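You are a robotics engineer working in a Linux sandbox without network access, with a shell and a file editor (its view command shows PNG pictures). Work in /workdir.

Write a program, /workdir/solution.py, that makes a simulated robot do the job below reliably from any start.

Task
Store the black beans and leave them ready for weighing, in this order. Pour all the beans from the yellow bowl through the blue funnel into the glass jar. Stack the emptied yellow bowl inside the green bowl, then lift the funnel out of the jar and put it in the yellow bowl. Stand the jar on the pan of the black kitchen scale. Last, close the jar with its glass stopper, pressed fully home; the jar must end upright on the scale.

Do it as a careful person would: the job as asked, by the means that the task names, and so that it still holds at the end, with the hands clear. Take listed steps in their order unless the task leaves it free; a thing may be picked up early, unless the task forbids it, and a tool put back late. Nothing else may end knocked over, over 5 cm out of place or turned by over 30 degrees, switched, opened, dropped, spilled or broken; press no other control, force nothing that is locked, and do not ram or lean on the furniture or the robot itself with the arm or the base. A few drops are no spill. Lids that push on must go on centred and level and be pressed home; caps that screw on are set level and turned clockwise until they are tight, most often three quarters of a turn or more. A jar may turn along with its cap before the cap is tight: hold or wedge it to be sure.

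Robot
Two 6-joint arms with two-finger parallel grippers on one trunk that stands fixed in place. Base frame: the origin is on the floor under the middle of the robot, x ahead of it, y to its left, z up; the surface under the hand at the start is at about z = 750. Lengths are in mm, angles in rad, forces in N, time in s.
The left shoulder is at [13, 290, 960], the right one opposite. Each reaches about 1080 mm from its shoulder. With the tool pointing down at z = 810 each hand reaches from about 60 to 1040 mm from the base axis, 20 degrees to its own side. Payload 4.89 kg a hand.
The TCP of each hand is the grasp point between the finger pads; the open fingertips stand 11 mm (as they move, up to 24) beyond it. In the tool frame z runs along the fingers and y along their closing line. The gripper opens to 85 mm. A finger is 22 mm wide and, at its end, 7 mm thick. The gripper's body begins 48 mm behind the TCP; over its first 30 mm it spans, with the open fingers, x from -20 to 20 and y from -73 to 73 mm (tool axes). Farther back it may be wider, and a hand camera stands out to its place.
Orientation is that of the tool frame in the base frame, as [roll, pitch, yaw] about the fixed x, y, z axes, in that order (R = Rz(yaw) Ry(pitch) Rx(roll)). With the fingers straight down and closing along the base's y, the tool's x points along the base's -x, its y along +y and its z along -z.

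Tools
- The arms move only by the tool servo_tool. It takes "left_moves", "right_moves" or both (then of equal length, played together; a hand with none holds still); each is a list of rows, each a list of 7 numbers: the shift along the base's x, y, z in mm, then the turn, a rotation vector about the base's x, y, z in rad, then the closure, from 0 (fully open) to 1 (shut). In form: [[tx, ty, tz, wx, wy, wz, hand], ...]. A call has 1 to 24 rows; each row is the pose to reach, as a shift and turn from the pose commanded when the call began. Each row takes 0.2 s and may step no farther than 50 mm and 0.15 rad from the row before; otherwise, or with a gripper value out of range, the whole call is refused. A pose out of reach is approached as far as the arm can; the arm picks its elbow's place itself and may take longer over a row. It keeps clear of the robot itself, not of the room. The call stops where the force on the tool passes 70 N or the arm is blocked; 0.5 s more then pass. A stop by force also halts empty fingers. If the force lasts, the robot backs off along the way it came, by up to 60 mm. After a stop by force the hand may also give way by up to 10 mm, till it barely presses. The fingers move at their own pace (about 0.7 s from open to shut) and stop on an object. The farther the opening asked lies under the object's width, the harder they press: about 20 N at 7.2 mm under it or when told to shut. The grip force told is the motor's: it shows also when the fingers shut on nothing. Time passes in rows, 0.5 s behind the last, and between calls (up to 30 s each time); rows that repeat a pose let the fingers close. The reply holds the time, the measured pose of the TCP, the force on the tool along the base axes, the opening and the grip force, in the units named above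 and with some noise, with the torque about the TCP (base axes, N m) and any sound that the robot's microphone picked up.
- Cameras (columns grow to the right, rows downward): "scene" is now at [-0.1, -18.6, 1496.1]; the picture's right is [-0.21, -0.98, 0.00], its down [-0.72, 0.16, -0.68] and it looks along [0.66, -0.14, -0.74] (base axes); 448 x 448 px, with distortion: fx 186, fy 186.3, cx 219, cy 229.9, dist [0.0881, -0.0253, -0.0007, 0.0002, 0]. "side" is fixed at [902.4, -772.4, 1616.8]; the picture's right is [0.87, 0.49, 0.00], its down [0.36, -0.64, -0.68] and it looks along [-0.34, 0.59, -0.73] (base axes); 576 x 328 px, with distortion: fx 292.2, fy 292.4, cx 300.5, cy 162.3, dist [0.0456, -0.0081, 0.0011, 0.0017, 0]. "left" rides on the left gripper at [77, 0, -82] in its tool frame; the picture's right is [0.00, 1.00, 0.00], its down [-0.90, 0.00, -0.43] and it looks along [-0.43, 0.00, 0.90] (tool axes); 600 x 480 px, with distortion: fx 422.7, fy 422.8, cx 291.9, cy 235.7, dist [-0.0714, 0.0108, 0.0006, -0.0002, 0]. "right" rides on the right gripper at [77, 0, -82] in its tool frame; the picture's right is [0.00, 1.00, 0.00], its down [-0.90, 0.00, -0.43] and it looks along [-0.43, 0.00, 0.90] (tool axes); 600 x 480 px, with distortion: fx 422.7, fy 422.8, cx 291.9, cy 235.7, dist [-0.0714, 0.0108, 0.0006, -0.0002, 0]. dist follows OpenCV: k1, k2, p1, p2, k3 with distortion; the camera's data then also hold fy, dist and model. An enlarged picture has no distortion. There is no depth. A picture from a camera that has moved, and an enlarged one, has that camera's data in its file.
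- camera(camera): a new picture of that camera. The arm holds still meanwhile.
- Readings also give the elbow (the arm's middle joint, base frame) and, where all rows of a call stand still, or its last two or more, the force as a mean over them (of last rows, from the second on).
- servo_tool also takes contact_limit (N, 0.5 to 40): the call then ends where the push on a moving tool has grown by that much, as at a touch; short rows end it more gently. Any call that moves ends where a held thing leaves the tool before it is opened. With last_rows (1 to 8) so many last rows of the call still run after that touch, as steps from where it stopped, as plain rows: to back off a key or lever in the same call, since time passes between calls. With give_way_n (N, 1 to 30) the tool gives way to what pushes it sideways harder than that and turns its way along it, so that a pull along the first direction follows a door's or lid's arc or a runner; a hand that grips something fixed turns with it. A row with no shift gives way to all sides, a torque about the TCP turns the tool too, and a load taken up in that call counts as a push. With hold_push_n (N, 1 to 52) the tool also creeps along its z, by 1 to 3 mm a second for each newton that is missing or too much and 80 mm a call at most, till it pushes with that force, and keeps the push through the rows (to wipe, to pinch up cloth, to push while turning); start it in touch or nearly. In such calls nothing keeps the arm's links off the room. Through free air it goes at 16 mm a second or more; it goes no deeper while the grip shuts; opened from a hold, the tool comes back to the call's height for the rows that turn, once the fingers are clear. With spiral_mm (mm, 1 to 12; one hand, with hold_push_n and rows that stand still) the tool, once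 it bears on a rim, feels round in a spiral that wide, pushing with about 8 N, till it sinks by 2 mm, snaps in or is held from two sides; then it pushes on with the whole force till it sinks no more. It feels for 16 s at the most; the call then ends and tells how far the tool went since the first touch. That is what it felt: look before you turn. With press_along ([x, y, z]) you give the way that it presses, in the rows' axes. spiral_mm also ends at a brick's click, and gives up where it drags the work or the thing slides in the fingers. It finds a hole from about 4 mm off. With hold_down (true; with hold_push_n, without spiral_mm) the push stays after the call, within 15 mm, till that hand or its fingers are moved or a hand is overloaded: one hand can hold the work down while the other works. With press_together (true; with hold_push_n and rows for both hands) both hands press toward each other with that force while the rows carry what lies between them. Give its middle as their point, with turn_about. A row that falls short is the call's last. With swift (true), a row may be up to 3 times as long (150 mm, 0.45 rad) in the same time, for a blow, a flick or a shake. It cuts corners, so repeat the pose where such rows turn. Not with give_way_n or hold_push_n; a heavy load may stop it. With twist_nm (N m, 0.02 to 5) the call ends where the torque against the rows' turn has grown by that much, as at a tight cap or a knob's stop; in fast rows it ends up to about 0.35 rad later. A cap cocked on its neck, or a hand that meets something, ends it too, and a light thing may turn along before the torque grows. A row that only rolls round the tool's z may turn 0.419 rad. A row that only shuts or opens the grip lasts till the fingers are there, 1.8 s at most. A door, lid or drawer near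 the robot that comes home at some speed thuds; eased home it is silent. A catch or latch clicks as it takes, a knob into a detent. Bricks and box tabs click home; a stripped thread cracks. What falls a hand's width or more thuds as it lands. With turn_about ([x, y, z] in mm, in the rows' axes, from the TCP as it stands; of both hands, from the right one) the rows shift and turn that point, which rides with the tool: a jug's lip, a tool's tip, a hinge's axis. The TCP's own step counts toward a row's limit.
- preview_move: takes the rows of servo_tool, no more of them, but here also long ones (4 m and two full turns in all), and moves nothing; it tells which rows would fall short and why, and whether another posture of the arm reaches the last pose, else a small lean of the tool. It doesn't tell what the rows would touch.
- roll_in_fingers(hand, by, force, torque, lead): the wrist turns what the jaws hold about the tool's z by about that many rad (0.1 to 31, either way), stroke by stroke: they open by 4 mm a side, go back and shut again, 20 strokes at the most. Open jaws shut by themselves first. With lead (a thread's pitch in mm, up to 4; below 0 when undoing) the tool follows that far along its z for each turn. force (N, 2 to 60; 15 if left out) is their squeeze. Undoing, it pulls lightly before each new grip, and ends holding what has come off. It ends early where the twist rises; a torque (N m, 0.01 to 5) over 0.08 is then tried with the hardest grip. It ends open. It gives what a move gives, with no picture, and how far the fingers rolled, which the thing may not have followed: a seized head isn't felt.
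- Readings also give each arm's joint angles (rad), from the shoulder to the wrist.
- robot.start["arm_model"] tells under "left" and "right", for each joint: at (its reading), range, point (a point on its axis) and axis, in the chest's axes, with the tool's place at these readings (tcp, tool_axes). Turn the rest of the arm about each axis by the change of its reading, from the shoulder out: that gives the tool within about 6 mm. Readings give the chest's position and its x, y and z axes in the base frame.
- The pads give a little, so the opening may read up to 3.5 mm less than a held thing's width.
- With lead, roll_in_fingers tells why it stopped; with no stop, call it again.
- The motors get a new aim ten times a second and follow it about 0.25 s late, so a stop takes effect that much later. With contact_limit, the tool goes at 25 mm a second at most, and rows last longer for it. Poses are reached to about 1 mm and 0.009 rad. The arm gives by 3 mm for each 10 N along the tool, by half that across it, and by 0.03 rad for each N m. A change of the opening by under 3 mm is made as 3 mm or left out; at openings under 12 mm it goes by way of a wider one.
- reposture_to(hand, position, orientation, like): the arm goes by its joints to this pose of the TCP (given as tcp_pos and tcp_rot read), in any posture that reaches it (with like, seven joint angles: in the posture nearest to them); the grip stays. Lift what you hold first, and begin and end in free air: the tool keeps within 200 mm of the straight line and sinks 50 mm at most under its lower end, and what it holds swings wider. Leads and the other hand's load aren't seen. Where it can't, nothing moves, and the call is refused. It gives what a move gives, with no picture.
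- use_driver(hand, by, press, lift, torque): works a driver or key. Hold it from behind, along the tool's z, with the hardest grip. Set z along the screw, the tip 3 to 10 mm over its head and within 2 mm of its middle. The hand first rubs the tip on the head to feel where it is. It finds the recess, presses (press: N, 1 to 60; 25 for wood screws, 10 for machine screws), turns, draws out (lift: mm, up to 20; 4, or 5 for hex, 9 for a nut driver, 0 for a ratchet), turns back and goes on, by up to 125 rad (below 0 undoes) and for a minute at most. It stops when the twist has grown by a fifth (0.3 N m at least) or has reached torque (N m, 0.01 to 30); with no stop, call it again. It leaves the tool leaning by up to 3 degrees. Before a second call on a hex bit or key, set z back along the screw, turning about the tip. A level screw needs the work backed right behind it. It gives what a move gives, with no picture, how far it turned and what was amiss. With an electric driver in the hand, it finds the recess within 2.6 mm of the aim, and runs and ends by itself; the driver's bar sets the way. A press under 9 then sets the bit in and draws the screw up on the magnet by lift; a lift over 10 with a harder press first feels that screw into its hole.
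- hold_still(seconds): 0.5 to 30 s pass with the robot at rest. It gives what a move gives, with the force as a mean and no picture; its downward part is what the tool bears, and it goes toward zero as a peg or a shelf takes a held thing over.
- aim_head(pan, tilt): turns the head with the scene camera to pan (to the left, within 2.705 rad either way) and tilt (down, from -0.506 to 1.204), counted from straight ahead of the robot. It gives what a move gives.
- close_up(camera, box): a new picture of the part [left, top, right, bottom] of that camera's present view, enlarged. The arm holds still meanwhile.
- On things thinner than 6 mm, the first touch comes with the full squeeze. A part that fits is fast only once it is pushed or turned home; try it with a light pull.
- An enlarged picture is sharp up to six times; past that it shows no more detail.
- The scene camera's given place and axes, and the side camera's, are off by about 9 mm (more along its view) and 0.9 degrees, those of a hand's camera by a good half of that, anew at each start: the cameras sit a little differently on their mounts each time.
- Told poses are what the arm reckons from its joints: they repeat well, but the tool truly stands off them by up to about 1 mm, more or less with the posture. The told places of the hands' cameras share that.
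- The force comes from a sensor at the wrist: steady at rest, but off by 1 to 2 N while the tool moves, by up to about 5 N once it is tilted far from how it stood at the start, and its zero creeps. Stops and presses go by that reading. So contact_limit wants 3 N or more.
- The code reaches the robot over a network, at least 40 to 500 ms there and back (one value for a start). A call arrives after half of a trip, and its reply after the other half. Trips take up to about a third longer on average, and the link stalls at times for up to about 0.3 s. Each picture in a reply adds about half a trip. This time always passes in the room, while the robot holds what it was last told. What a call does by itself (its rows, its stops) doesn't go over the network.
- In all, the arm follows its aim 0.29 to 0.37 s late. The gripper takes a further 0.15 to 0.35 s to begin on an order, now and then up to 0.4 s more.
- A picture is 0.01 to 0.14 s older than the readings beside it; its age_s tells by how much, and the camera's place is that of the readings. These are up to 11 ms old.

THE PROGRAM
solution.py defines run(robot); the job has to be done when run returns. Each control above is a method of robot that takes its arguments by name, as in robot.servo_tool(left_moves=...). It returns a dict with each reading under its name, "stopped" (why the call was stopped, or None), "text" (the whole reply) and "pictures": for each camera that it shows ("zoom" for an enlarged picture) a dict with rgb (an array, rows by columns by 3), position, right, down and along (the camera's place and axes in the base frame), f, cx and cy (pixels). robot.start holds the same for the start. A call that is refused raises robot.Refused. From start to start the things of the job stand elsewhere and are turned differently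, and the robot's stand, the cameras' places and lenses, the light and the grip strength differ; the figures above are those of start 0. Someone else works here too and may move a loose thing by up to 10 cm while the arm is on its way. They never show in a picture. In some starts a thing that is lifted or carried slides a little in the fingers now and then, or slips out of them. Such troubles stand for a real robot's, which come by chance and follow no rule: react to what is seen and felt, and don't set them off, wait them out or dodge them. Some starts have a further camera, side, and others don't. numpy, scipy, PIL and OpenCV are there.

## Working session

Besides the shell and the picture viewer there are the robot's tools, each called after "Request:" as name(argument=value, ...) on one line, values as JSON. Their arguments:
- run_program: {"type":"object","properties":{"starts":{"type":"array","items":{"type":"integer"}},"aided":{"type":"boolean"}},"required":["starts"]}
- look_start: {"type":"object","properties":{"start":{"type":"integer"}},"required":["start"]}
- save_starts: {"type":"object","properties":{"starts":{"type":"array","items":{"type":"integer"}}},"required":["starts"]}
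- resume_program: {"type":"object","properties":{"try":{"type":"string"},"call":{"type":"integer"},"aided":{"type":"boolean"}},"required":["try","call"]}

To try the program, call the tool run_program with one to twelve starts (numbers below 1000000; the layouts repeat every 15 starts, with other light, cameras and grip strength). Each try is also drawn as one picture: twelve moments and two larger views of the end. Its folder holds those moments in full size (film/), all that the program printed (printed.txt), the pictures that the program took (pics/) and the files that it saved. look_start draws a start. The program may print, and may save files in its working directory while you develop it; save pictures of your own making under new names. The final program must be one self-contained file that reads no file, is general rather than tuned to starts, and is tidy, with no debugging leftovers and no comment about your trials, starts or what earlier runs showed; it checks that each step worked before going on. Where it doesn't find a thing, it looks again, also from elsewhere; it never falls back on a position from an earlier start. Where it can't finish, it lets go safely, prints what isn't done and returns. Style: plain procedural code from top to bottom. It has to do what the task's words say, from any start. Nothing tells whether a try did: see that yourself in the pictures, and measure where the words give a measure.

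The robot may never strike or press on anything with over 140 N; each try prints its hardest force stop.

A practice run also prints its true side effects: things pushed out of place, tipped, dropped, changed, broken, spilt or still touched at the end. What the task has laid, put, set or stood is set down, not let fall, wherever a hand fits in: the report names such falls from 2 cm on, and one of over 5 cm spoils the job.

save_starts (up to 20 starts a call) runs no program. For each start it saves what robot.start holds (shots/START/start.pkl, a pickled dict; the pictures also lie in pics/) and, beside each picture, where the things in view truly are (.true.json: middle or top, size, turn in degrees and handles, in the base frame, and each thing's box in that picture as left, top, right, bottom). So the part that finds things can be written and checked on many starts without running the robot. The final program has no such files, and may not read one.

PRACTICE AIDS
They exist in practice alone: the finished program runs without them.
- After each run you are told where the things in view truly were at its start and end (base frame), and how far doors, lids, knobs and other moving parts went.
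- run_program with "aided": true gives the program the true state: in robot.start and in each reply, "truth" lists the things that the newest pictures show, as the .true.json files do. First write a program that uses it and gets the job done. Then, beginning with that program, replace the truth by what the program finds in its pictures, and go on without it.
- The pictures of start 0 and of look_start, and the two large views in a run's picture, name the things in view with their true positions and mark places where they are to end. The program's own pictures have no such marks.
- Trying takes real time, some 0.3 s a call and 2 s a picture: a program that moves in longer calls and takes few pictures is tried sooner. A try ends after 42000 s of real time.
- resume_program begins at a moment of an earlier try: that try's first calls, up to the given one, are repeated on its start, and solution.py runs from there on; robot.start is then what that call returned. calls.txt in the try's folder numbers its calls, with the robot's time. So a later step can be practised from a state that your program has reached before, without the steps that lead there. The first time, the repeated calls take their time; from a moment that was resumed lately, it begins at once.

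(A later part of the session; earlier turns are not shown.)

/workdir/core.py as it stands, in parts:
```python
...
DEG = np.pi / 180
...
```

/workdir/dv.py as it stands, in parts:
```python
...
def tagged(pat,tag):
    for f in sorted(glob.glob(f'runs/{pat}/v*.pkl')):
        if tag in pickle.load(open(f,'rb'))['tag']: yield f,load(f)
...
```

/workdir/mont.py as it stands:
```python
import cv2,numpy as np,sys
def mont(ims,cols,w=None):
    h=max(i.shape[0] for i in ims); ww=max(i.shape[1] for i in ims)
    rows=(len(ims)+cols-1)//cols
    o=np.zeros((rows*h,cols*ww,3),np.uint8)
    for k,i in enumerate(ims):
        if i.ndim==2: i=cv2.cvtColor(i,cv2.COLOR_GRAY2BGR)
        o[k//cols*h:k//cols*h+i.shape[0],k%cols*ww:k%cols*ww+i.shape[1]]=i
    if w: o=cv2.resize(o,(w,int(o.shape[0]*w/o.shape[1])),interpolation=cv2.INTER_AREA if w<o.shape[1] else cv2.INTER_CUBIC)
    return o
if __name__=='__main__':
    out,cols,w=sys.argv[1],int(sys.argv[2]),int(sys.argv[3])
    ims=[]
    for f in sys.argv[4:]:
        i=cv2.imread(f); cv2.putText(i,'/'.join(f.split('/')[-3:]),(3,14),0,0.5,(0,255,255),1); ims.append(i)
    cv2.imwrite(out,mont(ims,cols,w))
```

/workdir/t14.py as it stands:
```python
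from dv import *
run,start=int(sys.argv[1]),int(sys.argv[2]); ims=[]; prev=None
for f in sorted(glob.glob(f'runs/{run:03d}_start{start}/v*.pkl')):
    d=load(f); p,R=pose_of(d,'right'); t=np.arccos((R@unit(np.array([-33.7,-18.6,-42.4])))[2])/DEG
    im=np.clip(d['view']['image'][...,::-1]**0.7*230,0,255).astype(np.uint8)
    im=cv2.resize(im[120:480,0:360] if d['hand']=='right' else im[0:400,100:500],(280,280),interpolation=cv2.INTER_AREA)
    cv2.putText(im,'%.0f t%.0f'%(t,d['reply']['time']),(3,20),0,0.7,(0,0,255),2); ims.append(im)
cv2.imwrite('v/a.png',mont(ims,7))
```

Request:
resume_program(try="011_start8", call=49)

```text
start 8: the program ran to its end; ended at 150 s after 59 calls; force stops 0; side effects: yellow bowl tipped; yellow bowl is still touched; picture: runs/013_start8/film.png
truly, at the start (base frame, mm): bowl middle [784.0, 45.0, 779.0], turned 25.0 degrees; glass jar middle [773.0, -125.0, 806.0], turned 85.0 degrees; green bowl top [834.0, -301.0, 755.0], turned 95.0 degrees; funnel middle [773.0, -129.0, 856.0], turned 90.0 degrees; yellow bowl top [784.0, 45.0, 755.0], turned 25.0 degrees; kitchen scale pan top [470.0, -147.0, 768.0], turned -180.0 degrees; kitchen scale tare button middle [415.0, -43.0, 769.0], slid to -0.0 (shut 0.0, open 2.0)
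truly, at the end (base frame, mm): bowl middle [794.0, -147.0, 957.0], turned 27.0 degrees; glass jar middle [773.0, -125.0, 806.0], turned 85.0 degrees; green bowl top [834.0, -301.0, 755.0], turned 95.0 degrees; funnel middle [773.0, -129.0, 856.0], turned 89.0 degrees; yellow bowl top [809.0, -166.0, 962.0], turned 27.0 degrees; kitchen scale pan top [470.0, -147.0, 768.0], turned -180.0 degrees; bowl middle [834.0, -301.0, 779.0], turned 95.0 degrees; kitchen scale middle [470.0, -129.0, 759.0], turned -180.0 degrees; glass stopper middle [748.0, 213.0, 772.0], turned 90.0 degrees
truly, parts that move: kitchen scale tare button slides from 0 (shut) to 2 (open) mm: -0 at the start, -0 to -0 on the way, -0 at the end
```

```bash
cd /workdir && python3 t14.py 13 8
```

```text
(no output)
```

View /workdir/v/a.png

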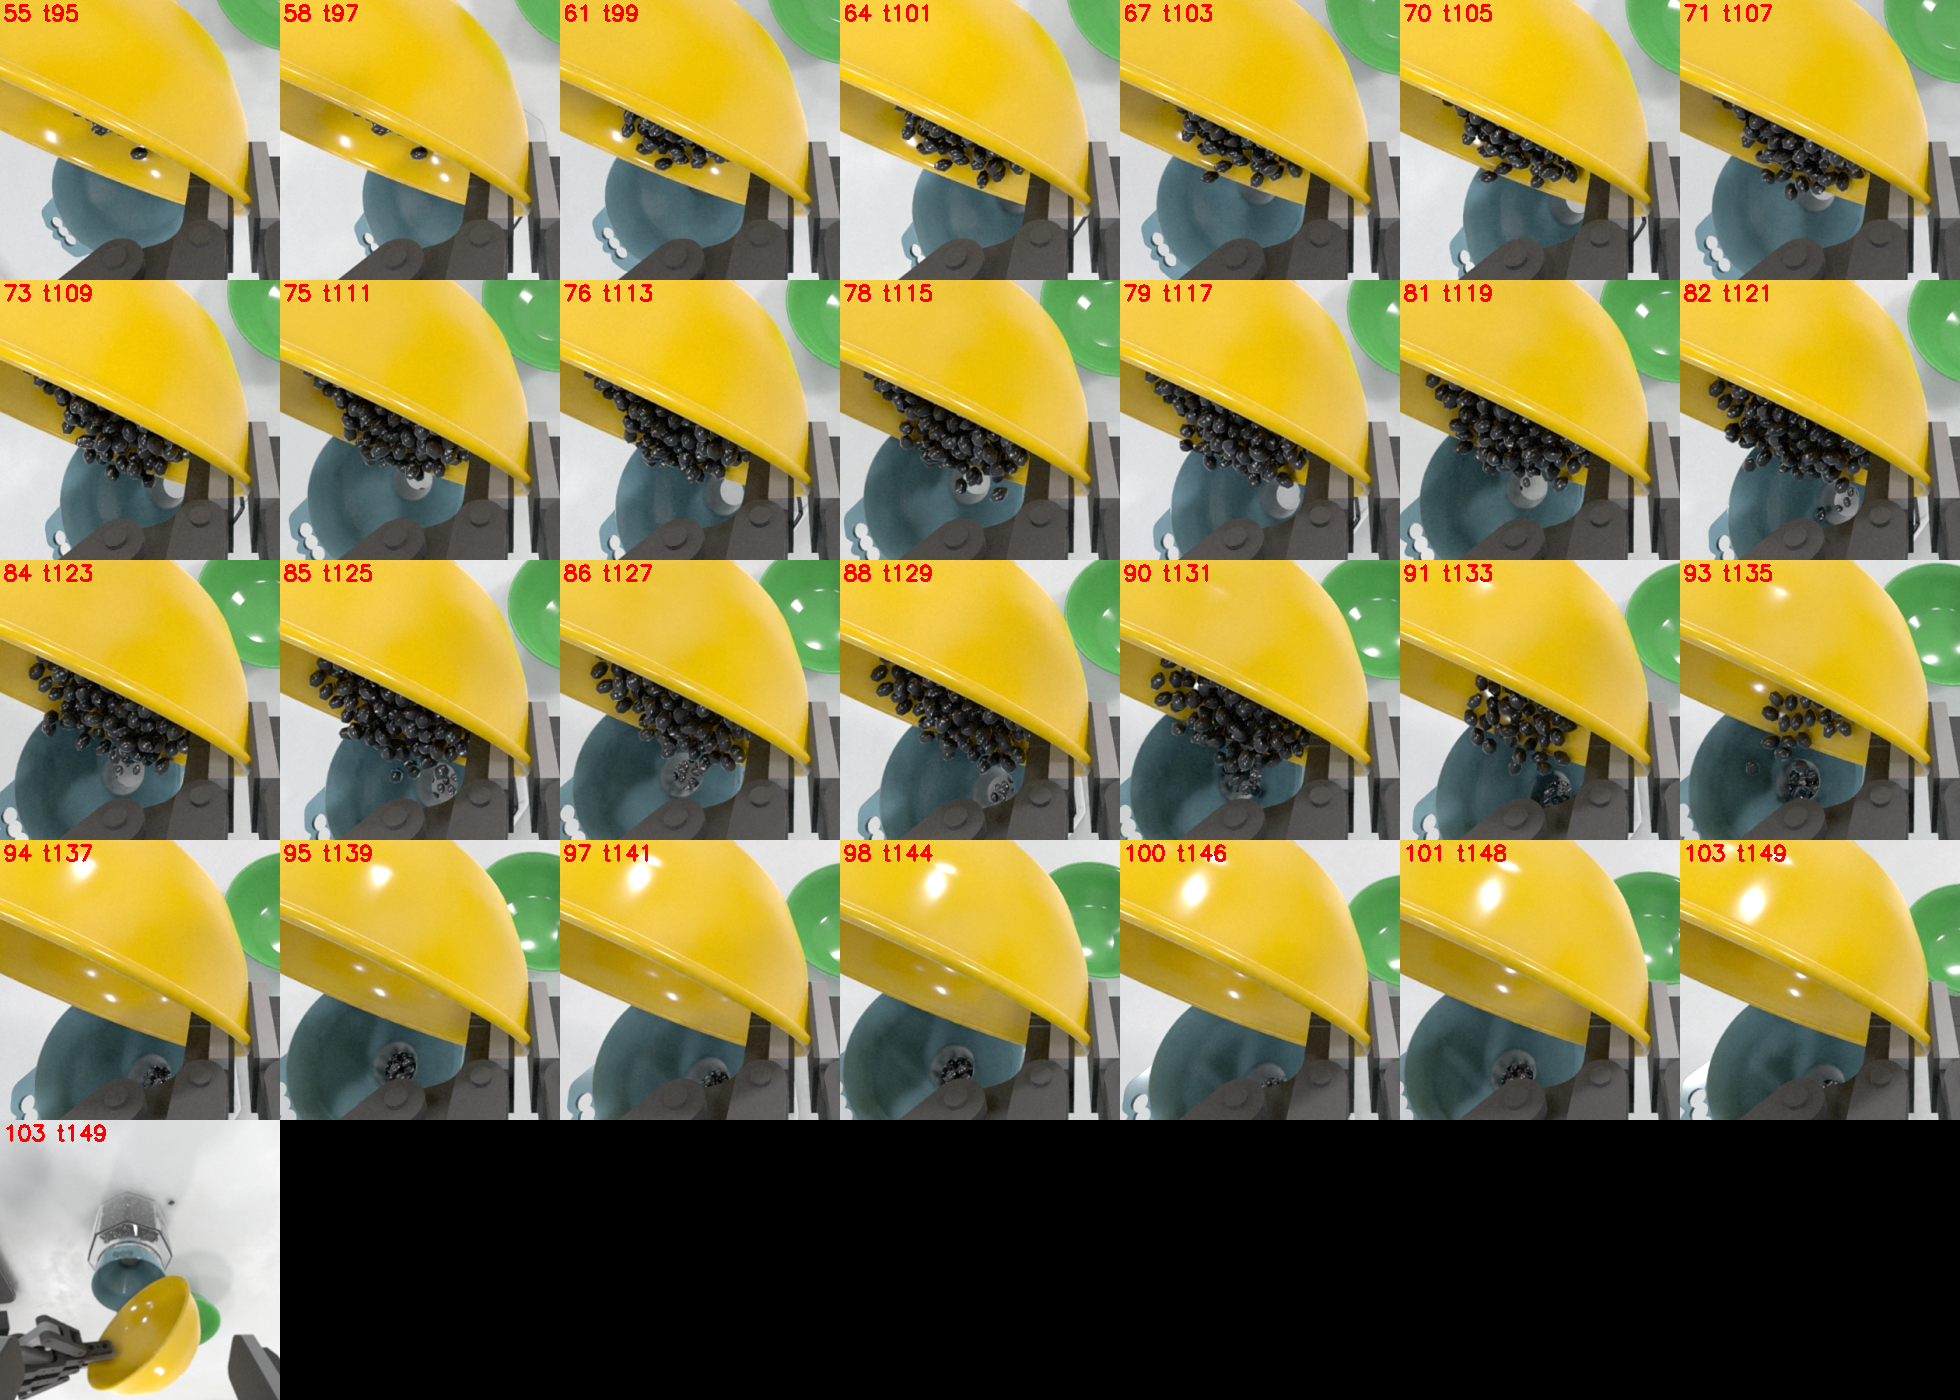

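```bash
cd /workdir && python3 - <<'E'
from t7 import *
for s in (5,6,8,11):
  for f,d in tagged(f'011_start{s}','calibrate'):
    v=d['view']; a=v['axes'][:,2]; dn=v['axes'][:,1]; az=np.arctan2(-v['axes'][0,0]*-1,-v['axes'][1,0]*1)
    print(s,d['hand'][0],np.round(v['position']),'dip %.0f az %.0f'%(np.arcsin(-a[2])/DEG,np.arctan2(-v['axes'][0,0],v['axes'][1,0])/DEG),end=' | ')
  print()
E
python3 dv.py 11 4 2000 5/73 5/74 5/75 5/77 11/18:y 11/19:y 7/63 7/72
```

```text
5 l [ 631. -152. 1087.] dip 86 az 45 | 5 l [ 630. -173. 1086.] dip 86 az 45 | 5 l [ 502.  -16. 1187.] dip 62 az -45 | 5 l [ 460.   24. 1042.] dip 42 az -45 | 5 l [ 611. -193. 1084.] dip 80 az 45 | 5 r [ 626. -159. 1087.] dip 86 az 0 | 5 r [ 464. -238. 1187.] dip 62 az 24 | 5 r [ 411. -262. 1042.] dip 42 az 24 | 5 r [ 669. -199. 1082.] dip 80 az 114 | 5 r [ 809. -248. 1085.] dip 62 az 111 | 5 r [ 735.  -55. 1086.] dip 62 az -69 | 5 r [ 629. -111. 1083.] dip 80 az -66 | 
6 l [ 680.   16. 1087.] dip 86 az -0 | 6 l [ 532.  111. 1188.] dip 62 az -33 | 6 l [ 484.  142. 1041.] dip 42 az -33 | 6 l [ 673.  -40. 1083.] dip 80 az 57 | 6 l [ 728.   40. 1083.] dip 80 az -123 | 6 r [ 687.   14. 1087.] dip 86 az -45 | 6 r [ 528. -105. 1186.] dip 62 az 34 | 6 r [ 480. -138. 1042.] dip 42 az 34 | 6 r [ 722.  -34. 1083.] dip 80 az 124 | 6 r [ 758. -287. 1086.] dip 62 az 109 | 6 r [ 692.  -92. 1086.] dip 62 az -71 | 6 r [ 669.   46. 1083.] dip 80 az -56 | 
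8 l [ 779.   28. 1086.] dip 86 az 45 | 8 l [ 608.  134. 1188.] dip 62 az -28 | 8 l [ 557.  161. 1042.] dip 42 az -27 | 8 l [ 766.   -2. 1083.] dip 80 az 62 | 8 r [ 788.   61. 1087.] dip 86 az -90 | 8 r [ 621.  -61. 1187.] dip 62 az 33 | 8 r [ 571.  -92. 1041.] dip 42 az 33 | 8 r [ 817.    7. 1083.] dip 80 az 123 | 8 r [ 821. -223. 1085.] dip 62 az 112 | 8 r [ 743.  -31. 1086.] dip 62 az -68 | 8 r [ 765.   88. 1082.] dip 80 az -57 | 
11 l [ 635.   36. 1086.] dip 86 az 0 | 11 l [ 476.  139. 1187.] dip 62 az -34 | 11 l [ 428.  170. 1042.] dip 42 az -34 | 11 l [ 618.  -15. 1083.] dip 80 az 56 | 11 l [ 728.  -64. 1086.] dip 62 az 61 | 11 l [ 829.  116. 1086.] dip 62 az -119 | 11 l [ 671.   66. 1083.] dip 80 az -124 | 11 r [ 623.   25. 1087.] dip 86 az 0 | 11 r [ 487. -102. 1188.] dip 62 az 37 | 11 r [ 441. -136. 1043.] dip 42 az 37 | 11 r [ 678.  -20. 1082.] dip 80 az 126 | 11 r [ 833.  -61. 1086.] dip 62 az 122 | 11 r [ 723.  114. 1086.] dip 62 az -58 | 11 r [ 620.   58. 1084.] dip 80 az -53 | 
```

View /workdir/v/a.png

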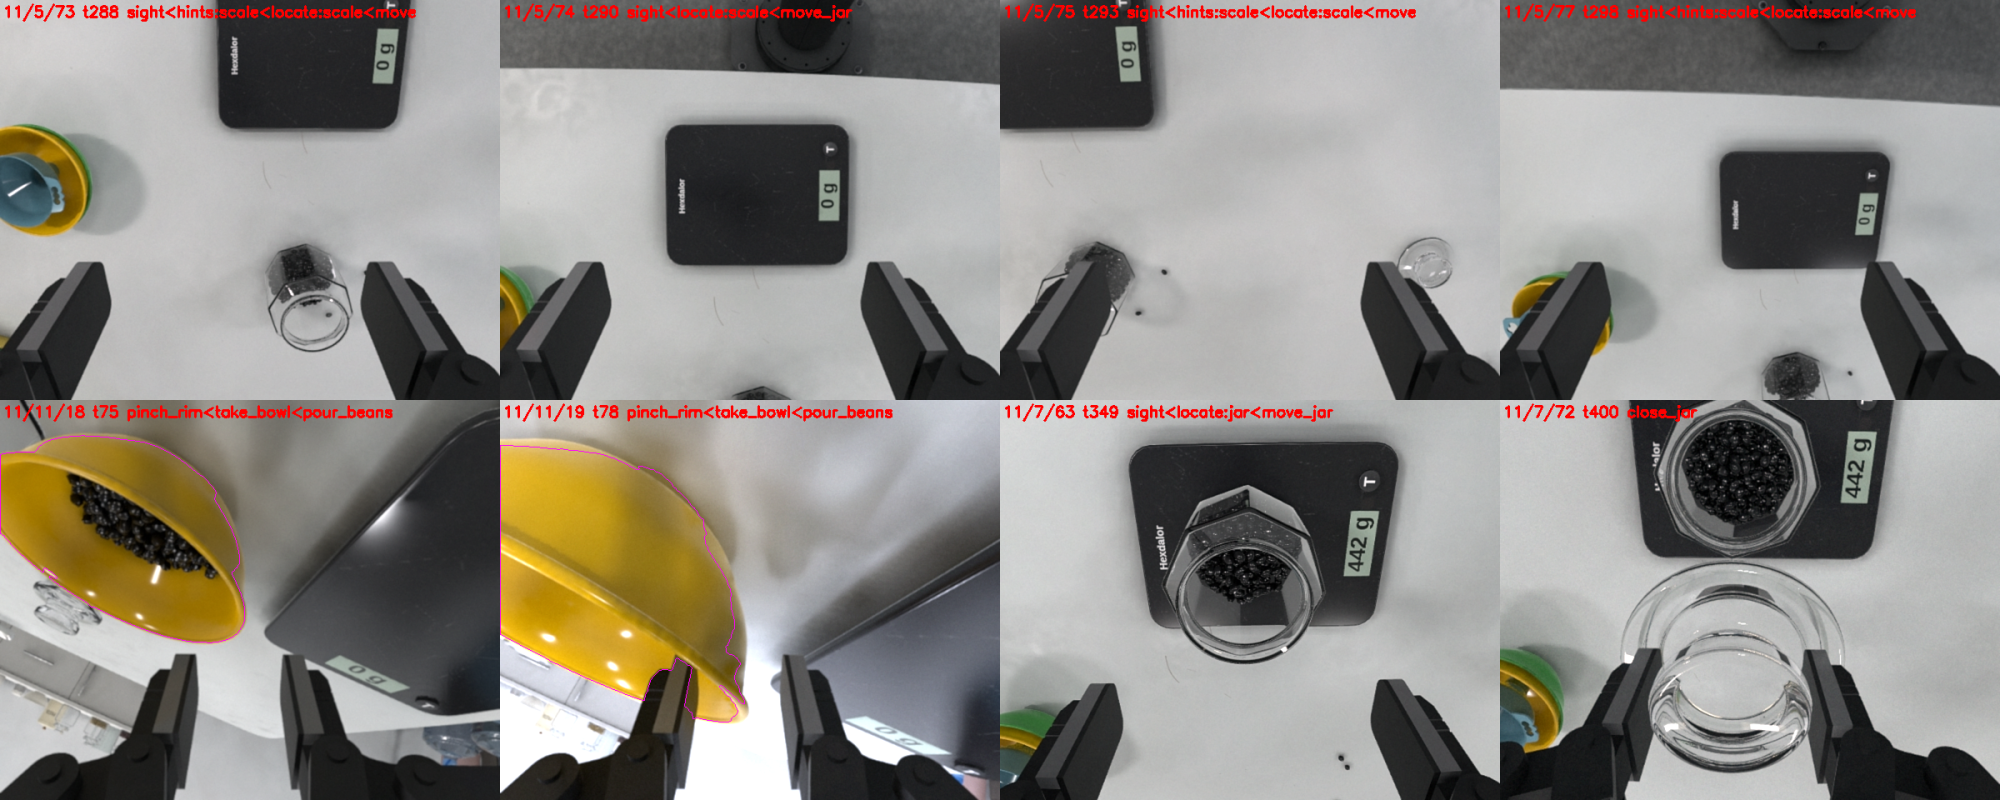

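```bash
cd /workdir && cat build.sh ed.py && cat src/a_head.py src/b_motion.py
```

```text
cat src/a_head.py src/b_motion.py src/c_vision.py src/d_things.py $(ls src/d2_glass.py 2>/dev/null) src/e_search.py src/f_steps.py > core.py
if [ "$1" = final ]; then cp core.py solution.py; else cat core.py src/dev.py > solution.py; fi
python3 -c "import solution"
def sub(p,*pairs):
    p='/workdir/src/'+p; s=open(p).read()
    for a,b in zip(pairs[::2],pairs[1::2]):
        assert a in s,a
        s=s.replace(a,b)
    open(p,'w').write(s)
def between(p,a,b,new):
    p='/workdir/src/'+p; s=open(p).read(); i=s.index(a); j=s.index(b,i) if b else len(s)
    open(p,'w').write(s[:i]+new+s[j:])
"""Pour the beans into the jar, stack bowls and funnel, stand the jar on the scale and stopper it.

Lengths are in mm, angles in rad, forces in N; places are in the robot's base frame.
"""
import cv2
import numpy as np
from scipy.optimize import least_squares
from scipy.spatial.transform import Rotation

UP = np.array([0.0, 0.0, 1.0])
FINGERS_DOWN = np.diag([-1.0, 1.0, -1.0])
DEG = np.pi / 180
OPEN = 85.0
CAMERA_PLACE = np.array([77.0, 0.0, -82.0])     # in the tool frame
CAMERA_AXIS = np.array([-0.43, 0.0, 0.903])
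CAMERA_DIP = 64.55 * DEG                        # of its axis, with the fingers straight down
JOINTS = [0, 1, 3, 4, 5, 6]                     # the entries of the arm model that turn

TABLE = 750.0
TRAVEL = TABLE + 250                            # empty fingers pass over everything at this height
BOWL_RADIUS, BOWL_HEIGHT, NESTED_RISE = 68.0, 58.0, 10.0
FUNNEL_RADIUS, FUNNEL_HEIGHT, FUNNEL_TOP = 43.5, 72.0, TABLE + 142
JAR_RADIUS, JAR_HEIGHT, LIP_RADIUS = 56.0, 112.0, 40.5
STOPPER_RADIUS, STOPPER_HEIGHT, KNOB_RADIUS, PLUG_DEPTH = 41.5, 44.0, 25.3, 14.0
SCALE_SIZE, SCALE_TOP, PAN_OFFSET = (220.0, 170.0), TABLE + 18, 18.0

# Convex outlines of the coloured things: (radius, height) from the middle of the rim.
BOWL_OUTLINE = np.array([(67.3, 0.5), (68.5, -1), (68, -3.2), (59.9, -20), (55.9, -28), (51.5, -36),
                         (46.3, -43), (41, -49), (33.7, -53), (24, -58)])
FUNNEL_OUTLINE = np.array([(43.5, 0), (39.5, -25)])
OUTLINE = {"yellow": BOWL_OUTLINE, "green": BOWL_OUTLINE, "blue": FUNNEL_OUTLINE}

# Rings that show on the glass things: (radius, height from the middle of the top, weight).
GLASS_RINGS = {"jar": ((39.7, -2, 0.55), (36.5, -15.5, 0.45)), "stopper": ((24.5, -3.5, 0.5), (41.2, -24.5, 0.5))}

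NAMES = {"yellow": "yellow bowl", "green": "green bowl", "blue": "funnel", "jar": "jar", "stopper": "stopper",
         "scale": "scale"}
LOOK_FROM = {"yellow": (280, 86), "green": (280, 86), "blue": (220, 86), "jar": (210, 62), "stopper": (220, 68),
             "scale": (420, 86)}                # distance, and dip in degrees

# The hand as balls (x, y, z, radius) in the tool frame: fingers, links, camera, connector, body.
HAND_BALLS = np.array([(0, 20, 12, 14), (0, -20, 12, 14), (0, 26, -15, 16), (0, -26, -15, 16), (0, 45, -55, 24),
                       (0, -45, -55, 24), (77, 0, -90, 23), (-42, 0, -90, 22), (0, 0, -110, 42), (0, 0, -165, 42)], float)

BOWL_TRAVEL = FUNNEL_TOP + BOWL_HEIGHT + 15     # height of the carried bowl's rim
LIP_PLACE = np.array([-10.0, -3.0, 0.0])        # from the funnel's middle, with x the way of the pour
JAR_GRIP, STOPPER_GRIP = 5.0, 2.0               # from the top down to the TCP
LAST_TILT = 112                                 # degrees

state = {}      # the robot, its last reply, the grip orders, the corrections of the camera mounts
places = {}     # where each thing was last seen
heights = {}    # how high each thing's top stands by now


class GiveUp(Exception):
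    """A step cannot be finished."""


# ---------------------------------------------------------------- geometry

def turn(vector):
    return cv2.Rodrigues(np.array(vector, float))[0]


def turn_vector(matrix):
    return Rotation.from_matrix(matrix).as_rotvec()


def about_x(angle):
    return turn([angle, 0, 0])


def about_y(angle):
    return turn([0, angle, 0])


def about_z(angle):
    return turn([0, 0, angle])


def unit(vector):
    return vector / np.maximum(np.linalg.norm(vector, axis=-1, keepdims=True), 1e-9)


def angle_between(a, b):
    return float(np.arccos(np.clip(unit(a) @ unit(b), -1, 1)))


def turn_onto(a, b):
    """The smallest turn that takes direction a to direction b."""
    return turn(unit(np.cross(a, b)) * angle_between(a, b))


def wrap(angle):
    return (angle + np.pi) % (2 * np.pi) - np.pi


def at_height(point, z):
    return np.array([point[0], point[1], z], float)


def apart(a, b):
    """Distance along the table."""
    return float(np.hypot(a[0] - b[0], a[1] - b[1]))


def heading(angle):
    return np.array([np.cos(angle), np.sin(angle), 0.0])


# The grip on the bowl, in a frame at the middle of its rim with the pouring lip along x: a pinch on the
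# wall at the side, leaning 20 degrees with the wall and 35 degrees back so that the wrist stays high in the pour.
BOWL_GRIP_PLACE = np.array([0.0, 66.0, 3.0])
BOWL_GRIP_AXES = about_x(-20 * DEG) @ FINGERS_DOWN @ about_y(-35 * DEG)


# ---------------------------------------------------------------- arms

def reading(hand, name):
    return np.array(state["reply"][f"{hand}_{name}"], float)


def tool_pose(hand):
    return reading(hand, "tcp_pos"), Rotation.from_euler("xyz", reading(hand, "tcp_rot")).as_matrix()


def bearing(hand, point):
    """The direction from the arm's first joint to a point."""
    base = state["robot"].start["arm_model"][hand]["point"][0]
    return float(np.arctan2(point[1] - base[1], point[0] - base[0]))


def arm_pose(hand, angles):
    """Tool pose, joint places and joint axes for the given joint angles."""
    start = state["robot"].start
    model = start["arm_model"][hand]
    origin, axes = np.array(start["chest position"], float), np.array(start["chest axes"], float).T
    points, directions = [], []
    for joint, angle in zip(JOINTS, angles):
        point, axis = np.array(model["point"][joint]), unit(np.array(model["axis"][joint]))
        points.append(origin + axes @ point)
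        directions.append(axes @ axis)
        step = turn(axis * (angle - model["at"][joint]))
        origin, axes = origin + axes @ (point - step @ point), axes @ step
    return origin + axes @ model["tcp"], axes @ np.array(model["tool_axes"]).T, np.array(points), np.array(directions)


def path(hand, start, end, step, turn_step, pivot=np.zeros(3)):
    """Poses from start to end. The pivot (tool frame) goes straight, and the wrist is not wound up."""
    yaws, tilts = [], []
    for position, axes in (start, end):
        quaternion = Rotation.from_matrix(axes @ FINGERS_DOWN).as_quat()
        middle = bearing(hand, position) + (0.2 if hand == "left" else -0.2)
        yaws.append(middle + wrap(2 * np.arctan2(quaternion[2], quaternion[3]) - middle))
        tilts.append(about_z(-yaws[-1]) @ axes)
    yaw, tilt = yaws[1] - yaws[0], turn_vector(tilts[1] @ tilts[0].T)
    if abs(wrap(yaw)) < 0.3:
        yaw = wrap(yaw)
    first, last = start[0] + start[1] @ pivot, end[0] + end[1] @ pivot
    swing = abs(yaw) + np.linalg.norm(tilt)
    length = np.linalg.norm(last - first) + swing * np.linalg.norm(pivot)
    count = max(1, int(np.ceil(max(length / step, swing / turn_step))))
    poses = []
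    for part in np.arange(1, count + 1) / count:
        axes = about_z(yaws[0] + yaw * part) @ turn(tilt * part) @ tilts[0]
        poses.append((first + (last - first) * part - axes @ pivot, axes))
    return poses


def can_reach(hand, *poses):
    """Whether the arm gets through these poses in turn, away from its limits and with its wrist high."""
    limits = np.array(state["robot"].start["arm_model"][hand]["range"])[JOINTS]
    angles, start = reading(hand, "joint angles")[JOINTS], tool_pose(hand)
    for end in poses:
        for position, axes in path(hand, start, end, 120, 0.5):
            for _ in range(25):
                now, now_axes, points, directions = arm_pose(hand, angles)
                error = np.r_[(position - now) / 300, turn_vector(axes @ now_axes.T)]
                if np.linalg.norm(error) < 0.004:
                    break
                jacobian = np.vstack([np.cross(directions, now - points).T / 300, directions.T])
                change = np.linalg.solve(jacobian.T @ jacobian + 1e-4 * np.eye(6), jacobian.T @ error)
                angles = np.clip(angles + change * min(1, 0.4 / np.abs(change).max()), *limits.T)
            else:
                return False
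        near_limit = np.minimum(angles - limits[:, 0], limits[:, 1] - angles) < [0.1, 0.1, 0.3, 0.1, 0.1, 0.12]
        if near_limit.any() or np.sin(angles[4]) < 0.3 or points[3:, 2].min() < TABLE + 145:
            return False
        start = end
    return True


def servo(hand, rows, **options):
    moves = [[float(value) for value in row] + [state["closure"][hand]] for row in rows]
    state["reply"] = state["robot"].servo_tool(**{hand + "_moves": moves}, **options)
    return state["reply"]


def move(hand, position, axes=None, step=40.0, turn_step=0.13, pivot=np.zeros(3), **options):
    """Move the tool to a pose. False if it was stopped or fell short."""
    end = np.array(position, float), tool_pose(hand)[1] if axes is None else axes
    for _ in range(8):
        position, axes = tool_pose(hand)
        poses = path(hand, (position, axes), end, step, turn_step, pivot)
        rows = [[*(p - position), *turn_vector(a @ axes.T)] for p, a in poses[:24]]
        if servo(hand, rows, **options)["stopped"]:
            return False
        if len(poses) <= 24:
            break
    position, axes = tool_pose(hand)
    return np.linalg.norm(position - end[0]) < 5 and np.linalg.norm(turn_vector(axes @ end[1].T)) < 0.05


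def shift(hand, offset, **options):
    return move(hand, tool_pose(hand)[0] + offset, **options)


def travel(hand, position, axes):
    """Take an empty hand to a pose by a way that passes over the things on the table."""
    now = tool_pose(hand)[0]
    if now[2] < TRAVEL - 30:
        move(hand, at_height(now, TRAVEL))
    if position[2] < TRAVEL - 30:
        move(hand, at_height(position, TRAVEL), axes)
    return move(hand, position, axes)


def set_opening(hand, width):
    """Order an opening (0 grips) and return the opening that the fingers reach."""
    closure = float(np.clip(1 - width / OPEN, 0, 1))
    if closure != state["closure"][hand]:
        state["closure"][hand] = closure
        servo(hand, np.zeros((3, 6)))
    return float(reading(hand, "grip_width"))


def holds(hand, least, most):
    return least < reading(hand, "grip_width") < most


def park(hand):
    position = np.array([400.0, 430.0 if hand == "left" else -430.0, TABLE + 400])
    if np.linalg.norm(tool_pose(hand)[0] - position) > 10:
        travel(hand, position, FINGERS_DOWN)


def viewpoint(target, distance, azimuth, dip):
    """The tool pose from which the hand's camera looks at a target along that azimuth and dip."""
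    axes = about_z(azimuth) @ about_y(dip - CAMERA_DIP) @ FINGERS_DOWN
    return target - axes @ (CAMERA_AXIS * distance + CAMERA_PLACE), axes


def pose_for(hold, centre, axis, axes):
    """The tool pose nearest to the given axes that puts a held thing's centre and axis as wanted."""
    axes = turn_onto(axes @ hold[1], axis) @ axes
    return centre - axes @ hold[0], axes
```

```bash
cd /workdir && cat src/c_vision.py src/d_things.py src/d2_glass.py
```

```text
# ---------------------------------------------------------------- pictures

def as_view(picture, mount=np.zeros(6)):
    """A picture scaled so that the table is white, with its camera's place corrected by the mount."""
    pixels = picture["rgb"][::4, ::4].reshape(-1, 3).astype(float) + 1
    grey = pixels[pixels.max(1) < 1.55 * pixels.min(1)]
    white = np.median(grey[grey.mean(1) > 0.7 * np.percentile(grey.mean(1), 85)], axis=0)
    axes = np.array([picture["right"], picture["down"], picture["along"]], float).T
    lens = [[picture["f"], 0, picture["cx"]], [0, picture.get("fy", picture["f"]), picture["cy"]], [0, 0, 1]]
    return {"image": (picture["rgb"] / white).astype(np.float32), "lens": np.array(lens, float),
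            "dist": np.array(picture.get("dist", np.zeros(5)), float),
            "position": picture["position"] + axes @ mount[:3], "axes": axes @ turn(mount[3:])}


def look(hand):
    return as_view(state["robot"].camera(camera=hand)["pictures"][hand], state["mount"][hand])


def project(view, points):
    """Pixels of points; those far outside the field of view get a pixel outside the picture."""
    local = (np.asarray(points, float) - view["position"]) @ view["axes"]
    depth = np.maximum(local[..., 2], 1e-3)
    x, y = local[..., 0] / depth, local[..., 1] / depth
    k1, k2, p1, p2, _ = view["dist"]
    r2 = np.minimum(x * x + y * y, 3.0)
    gain = 1 + k1 * r2 + k2 * r2 * r2
    x, y = x * gain + 2 * p1 * x * y + p2 * (r2 + 2 * x * x), y * gain + p1 * (r2 + 2 * y * y) + 2 * p2 * x * y
    lens = view["lens"]
    return np.clip(np.stack([lens[0, 0] * x + lens[0, 2], lens[1, 1] * y + lens[1, 2]], -1), -1e4, 1e4)


def rays(view, pixels):
    flat = cv2.undistortPoints(np.array(pixels, float).reshape(-1, 1, 2), view["lens"], view["dist"])[:, 0]
    return unit(np.c_[flat, np.ones(len(flat))] @ view["axes"].T)


def on_plane(view, pixels, z):
    directions = rays(view, pixels)
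    return view["position"] + directions * ((z - view["position"][2]) / np.minimum(directions[:, 2:], -0.02))


def sample(image, pixels):
    pixels = pixels.astype(np.float32)
    return cv2.remap(image, pixels[..., 0], pixels[..., 1], cv2.INTER_LINEAR, borderMode=cv2.BORDER_REPLICATE)


def in_picture(view, pixels, border=0):
    size = view["image"].shape[1::-1]
    return ((pixels >= border) & (pixels <= np.array(size) - 1 - border)).all(-1)


def plan_view(view, centre, half, pitch):
    """The picture as seen from above on the level plane through centre (rows along x, columns along y)."""
    steps = np.arange(-half, half + pitch / 2, pitch)
    grid = centre + np.stack(np.meshgrid(steps, steps, [0.0], indexing="ij"), -1)[:, :, 0]
    pixels = project(view, grid)
    return sample(view["image"], pixels), grid, in_picture(view, pixels, 2)


# ---------------------------------------------------------------- coloured things

def colour_strength(image, colour):
    red, green, blue = np.moveaxis(image, -1, 0)
    if colour == "yellow":
        return (red + green) / 2 - blue
    return green - (red + blue) / 2 if colour == "green" else (green + blue) / 2 - red


def colour_mask(image, colour):
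    red, green, blue = np.moveaxis(cv2.GaussianBlur(image, (0, 0), 1.0) + 0.02, -1, 0)
    if colour == "yellow":
        mask = (blue < 0.62 * green) & (red > 1.05 * green) & (red > 0.3)
    elif colour == "green":
        mask = (red < 0.76 * green) & (blue < 0.76 * green) & (green > 0.22)
    else:
        mask = (red < 0.85 * green) & (red < 0.8 * blue) & (blue > 0.9 * green) & (blue > red + 0.06)
    return cv2.morphologyEx(mask.astype(np.uint8), cv2.MORPH_OPEN, np.ones((3, 3), np.uint8))


def colour_patches(view, colour):
    """The outer contours of the patches of a colour, largest first."""
    contours = cv2.findContours(colour_mask(view["image"], colour), cv2.RETR_EXTERNAL, cv2.CHAIN_APPROX_NONE)[0]
    return sorted((c[:, 0] for c in contours if len(c) >= 40), key=cv2.contourArea, reverse=True)[:6]


def tangent_planes(view, colour, contours):
    """Outward normals of the planes through the camera that touch the patches' outlines."""
    strength = cv2.GaussianBlur(colour_strength(view["image"], colour), (0, 0), 0.7)
    steps = np.linspace(-3.5, 3.5, 15)
    normals = [np.zeros((0, 3))]
    for contour in contours:
        points = contour.astype(float)
        for span in (4, 6):
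            along = unit(np.roll(points, -span, 0) - np.roll(points, span, 0))
            outward = np.c_[-along[:, 1], along[:, 0]]
            across = sample(strength, points[:, None] + steps[:, None] * outward[:, None])
            inner, outer = across[:, :2].mean(1), across[:, -2:].mean(1)
            filled = np.clip((across - outer[:, None]) / np.maximum(inner - outer, 0.03)[:, None], 0, 1)
            points = points + outward * (7 * filled.mean(1) - 3.5)[:, None]
        behind = sample(view["image"], (points + 4 * outward)[:, None])[:, 0]
        straight = np.sum(np.roll(along, 4, 0) * np.roll(along, -4, 0), 1) > 0.85
        good = straight & (inner - outer > 0.05) & (behind.max(1) > 0.42) & in_picture(view, points, 6)
        good &= np.arange(len(points)) % (1 + len(points) // 300) == 0
        if good.any():
            normals.append(unit(np.cross(rays(view, points[good]), rays(view, points[good] + along[good]))))
    return np.vstack(normals)


def overhang(normals, camera, outline, centre, axis):
    """How far a round body reaches past each tangent plane."""
    rise = normals @ axis
    reach = np.sqrt(np.maximum(1 - rise ** 2, 0))[:, None] * outline[:, 0] + rise[:, None] * outline[:, 1]
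    return reach.max(1) + normals @ (centre - camera)


def confirmed(view, normals, outline, centre, axis=UP, slack=0.6):
    """The share of all directions in which a picture's tangent planes touch a round body."""
    tolerance = slack + np.linalg.norm(centre - view["position"]) / view["lens"][0, 0]
    local = normals[np.abs(overhang(normals, view["position"], outline, centre, axis)) < tolerance] @ view["axes"]
    return np.mean(np.histogram(np.arctan2(local[:, 1], local[:, 0]), 24, (-np.pi, np.pi))[0] >= 2)


def fit_body(sights, outline, centre, axis=UP, free=False):
    """Fit a round body to (view, tangent planes) pairs: along the table only, or free in height and tilt.

    Returns its centre, its axis and the share of its outline that the best picture confirms.
    """
    frame = turn_onto(UP, axis)
    spread = np.array([30, 30, 30, 0.3, 0.3]) if free else np.array([100, 100])

    def body(values):
        values = np.r_[values * spread, 0, 0, 0]
        return centre + values[:3], frame @ unit(np.array([values[3], values[4], 1.0]))

    def errors(values):
        return np.concatenate([overhang(n, view["position"], outline, *body(values)) for view, n in sights] + [values])

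    fits = []
    for scales in ((8.0, 2.5, 0.7), (0.7,)):
        values = np.zeros(len(spread))
        for scale in scales:
            values = least_squares(errors, values, loss="cauchy", f_scale=scale, max_nfev=25).x
        fits.append(values)
    centre, axis = body(min(fits, key=lambda values: np.minimum(np.abs(errors(values)), 1.5).sum()))
    return centre, axis, max(confirmed(view, normals, outline, centre, axis) for view, normals in sights)


def find_coloured(view, colour, z, free=False, least=0.45):
    """The best match in a picture for a bowl or the funnel with its rim at height z: (centre, axis, planes)."""
    outline, best = OUTLINE[colour], None
    for contour in colour_patches(view, colour):
        footprint = on_plane(view, cv2.convexHull(contour)[:, 0], z)[:, :2].astype(np.float32)
        moments = cv2.moments(footprint)
        if not 0.25 < moments["m00"] / (np.pi * outline[0, 0] ** 2) < 3:
            continue
        guess = np.array([moments["m10"] / moments["m00"], moments["m01"] / moments["m00"], z])
        normals = tangent_planes(view, colour, [contour])
        if len(normals) < 20 or not on_table(guess):
            continue
        centre, axis, share = fit_body([(view, normals)], outline, guess, free=free)
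        if share >= least:
            best, least = (centre, axis, normals), share
    return best


def on_table(point):
    return (np.abs(point[0] - 650) < 430) & (np.abs(point[1]) < 720)


def see_held(hand, colour, hold, views):
    """Measure a held thing anew: its centre and axis in the tool frame, or None if it is not seen there."""
    position, axes = tool_pose(hand)
    centre, axis = position + axes @ hold[0], axes @ hold[1]
    sights = []
    for view in views:
        normals = tangent_planes(view, colour, colour_patches(view, colour))
        sights.append((view, normals[np.abs(overhang(normals, view["position"], OUTLINE[colour], centre, axis)) < 45]))
    centre, axis, share = fit_body(sights, OUTLINE[colour], centre, axis, free=True)
    return (axes.T @ (centre - position), axes.T @ axis) if share > 0.2 else None


def fit_mount(sights):
    """The correction of a hand camera's mount that makes (view, colour, centre, planes) sightings agree.

    Returns it with the share of edge points that agree, taken over the worst sighting of the yellow bowl.
    """
    colours = sorted({colour for _, colour, _, _ in sights})
    guesses = {c: np.median([centre for _, colour, centre, _ in sights if colour == c], axis=0) for c in colours}
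    spread = np.array([6, 6, 6, 0.012, 0.012, 0.012])

    def errors(values):
        mount, parts = values[:6] * spread, []
        for view, colour, _, normals in sights:
            own = values[6 + 3 * colours.index(colour):][:3]
            centre = guesses[colour] + [10 * own[0], 10 * own[1], 0]
            camera = view["position"] + view["axes"] @ mount[:3]
            turned = normals @ view["axes"] @ turn(mount[3:]).T @ view["axes"].T
            pixel = np.linalg.norm(centre - camera) / view["lens"][0, 0]
            parts.append(overhang(turned, camera, OUTLINE[colour], centre, UP) / pixel + own[2])
        return parts

    values = np.zeros(6 + 3 * len(colours))
    for scale in (8.0, 2.0, 0.7):
        values = least_squares(lambda v: np.concatenate(errors(v) + [v]), values, loss="cauchy", f_scale=scale).x
    shares = [np.mean(np.abs(part) < 2) for part, entry in zip(errors(values), sights) if entry[1] == "yellow"]
    return values[:6] * spread, min(shares, default=0.0)


# ---------------------------------------------------------------- the scale

def find_scale(view):
    """The middle of the scale's pan in a picture, or None."""
    half = np.array(SCALE_SIZE) / 2
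    dark = (cv2.GaussianBlur(view["image"], (0, 0), 1.0).max(2) < 0.42).astype(np.uint8)
    dark = cv2.morphologyEx(dark, cv2.MORPH_OPEN, np.ones((5, 5), np.uint8))
    best, least = None, 0.6
    for contour in cv2.findContours(dark, cv2.RETR_EXTERNAL, cv2.CHAIN_APPROX_NONE)[0]:
        pixels = contour[:, 0][in_picture(view, contour[:, 0], 2)]
        if len(pixels) < 100:
            continue
        edge = on_plane(view, pixels, SCALE_TOP - 3)[:, :2]
        middle, size, angle = cv2.minAreaRect(edge.astype(np.float32))
        if not on_table(middle) or min(size) < 130 or max(size) > 330:
            continue

        def local(values):
            return (edge - values[:2]) @ about_z(values[2])[:2, :2]

        def errors(values):
            past = np.abs(local(values)) - half + 18
            return np.linalg.norm(np.maximum(past, 0), axis=1) + np.minimum(past.max(1), 0) - 18

        values = np.array([*middle, angle * DEG + (0 if size[0] > size[1] else np.pi / 2)])
        for scale in (10.0, 3.0):
            values = least_squares(errors, values, loss="cauchy", f_scale=scale, x_scale=[100, 100, 1]).x
        near = local(values)[np.abs(errors(values)) < 9]
        share = np.mean(np.histogram(np.arctan2(near[:, 1], near[:, 0]), 36, (-np.pi, np.pi))[0] > 0)
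        if share > least:
            best, least = values, share
    if best is None:
        return None

    # The pan lies off the middle, away from the pale display.
    middle, length, width = at_height(best, SCALE_TOP), heading(best[2]), heading(best[2] + np.pi / 2)
    strips = np.array([66, 80, 86, 92, 104])[:, None, None] * length + np.linspace(-26, 26, 27)[:, None] * width
    contrast = []
    for side in (1, -1):
        level = np.percentile(sample(view["image"][..., 1], project(view, middle + side * strips)), 65, axis=1)
        contrast.append(level[1:4].max() - level[[0, 4]].mean())
    if abs(contrast[0] - contrast[1]) < 0.12:
        return None
    return middle - np.sign(contrast[0] - contrast[1]) * PAN_OFFSET * length


def funnel_tabs(view, centre, axis):
    """The direction along which the funnel's two tabs stand out."""
    angles = np.arange(72) * 5 * DEG
    spokes = np.c_[np.cos(angles), np.sin(angles), 0 * angles] @ turn_onto(UP, axis).T
    pixels = project(view, centre + np.arange(47.0, 58.0)[:, None, None] * spokes)
    covered = sample(colour_mask(view["image"], "blue").astype(np.float32), pixels).mean(0)
    covered[spokes @ unit(view["position"] - centre) > 0.3] *= 0.3
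    return turn_onto(UP, axis) @ heading(np.angle(np.sum(covered * np.exp(2j * angles))) / 2)


# ---------------------------------------------------------------- glass things

def edge_field(view):
    """The directions of a picture's edges as doubled angles; faint and strong edges count nearly alike."""
    grey = np.log(cv2.GaussianBlur(view["image"].mean(2), (0, 0), 1.0) + 0.15)
    gx, gy = cv2.Sobel(grey, cv2.CV_32F, 1, 0, scale=0.125), cv2.Sobel(grey, cv2.CV_32F, 0, 1, scale=0.125)
    power = gx * gx + gy * gy
    power += (0.004 + 2.5 * np.sqrt(np.median(power))) ** 2
    return cv2.GaussianBlur(np.dstack([gy * gy - gx * gx, -2 * gx * gy]) / power[..., None], (0, 0), 1.0)


def ring_scores(view, field, rings, centres, count=72):
    """For each centre, how well the picture's edges follow level rings (radius, height, weight) around it."""
    spokes = np.array([heading(angle) for angle in np.arange(count) * 2 * np.pi / count])
    total = 0
    for radius, height, weight in rings:
        pixels = project(view, centres[:, None] + radius * spokes + height * UP)
        x, y = np.moveaxis(unit(np.roll(pixels, -1, 1) - np.roll(pixels, 1, 1)), -1, 0)
        seen = sample(field, pixels) * in_picture(view, pixels, 2)[..., None]
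        total = total + weight * np.mean(seen[..., 0] * (x * x - y * y) + seen[..., 1] * 2 * x * y, 1)
    return total


def fit_rings(view, field, rings, centre):
    """The best place for the rings on the level plane near centre, and its score."""
    for pitch in (1.5, 0.4):
        steps = np.arange(-4, 5) * pitch
        centres = centre + np.stack(np.meshgrid(steps, steps, [0.0]), -1).reshape(-1, 3)
        scores = ring_scores(view, field, rings, centres)
        centre = centres[scores.argmax()]
    return centre, scores.max()


def looks_like_glass(view, name, top):
    """Colourless, and dark with beans at the bottom (the jar) or pale all through (the stopper)."""
    depth = JAR_HEIGHT - 12 if name == "jar" else 20
    patch = plan_view(view, top - depth * UP, 24, 2)[0].reshape(-1, 3)
    dark = np.mean(patch.max(1) < 0.5)
    return np.percentile(np.ptp(patch, axis=1), 75) < 0.1 and (dark > 0.5 if name == "jar" else dark < 0.5)


def find_glass(view, name, z, least=0.3):
    """The middle of the top of the jar or the stopper in a picture, if it is at height z; else None."""
    field, rings = edge_field(view), GLASS_RINGS[name]
    rows, columns = field.shape[:2]
    centres = on_plane(view, np.mgrid[0:columns:4, 0:rows:4].reshape(2, -1).T, z)
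    centres = centres[on_table(centres.T) & (unit(view["position"] - centres)[:, 2] > 0.58)][:32000]
    if len(centres) == 0:
        return None
    scores, best = ring_scores(view, cv2.GaussianBlur(field, (0, 0), 1.5), rings[:2], centres, 24), None
    for _ in range(8):
        guess = centres[scores.argmax()]
        scores[np.linalg.norm(centres - guess, axis=1) < 9] = -1
        centre, score = fit_rings(view, field, rings, guess)
        if score > least and looks_like_glass(view, name, centre):
            best, least = centre, score
    return best
```

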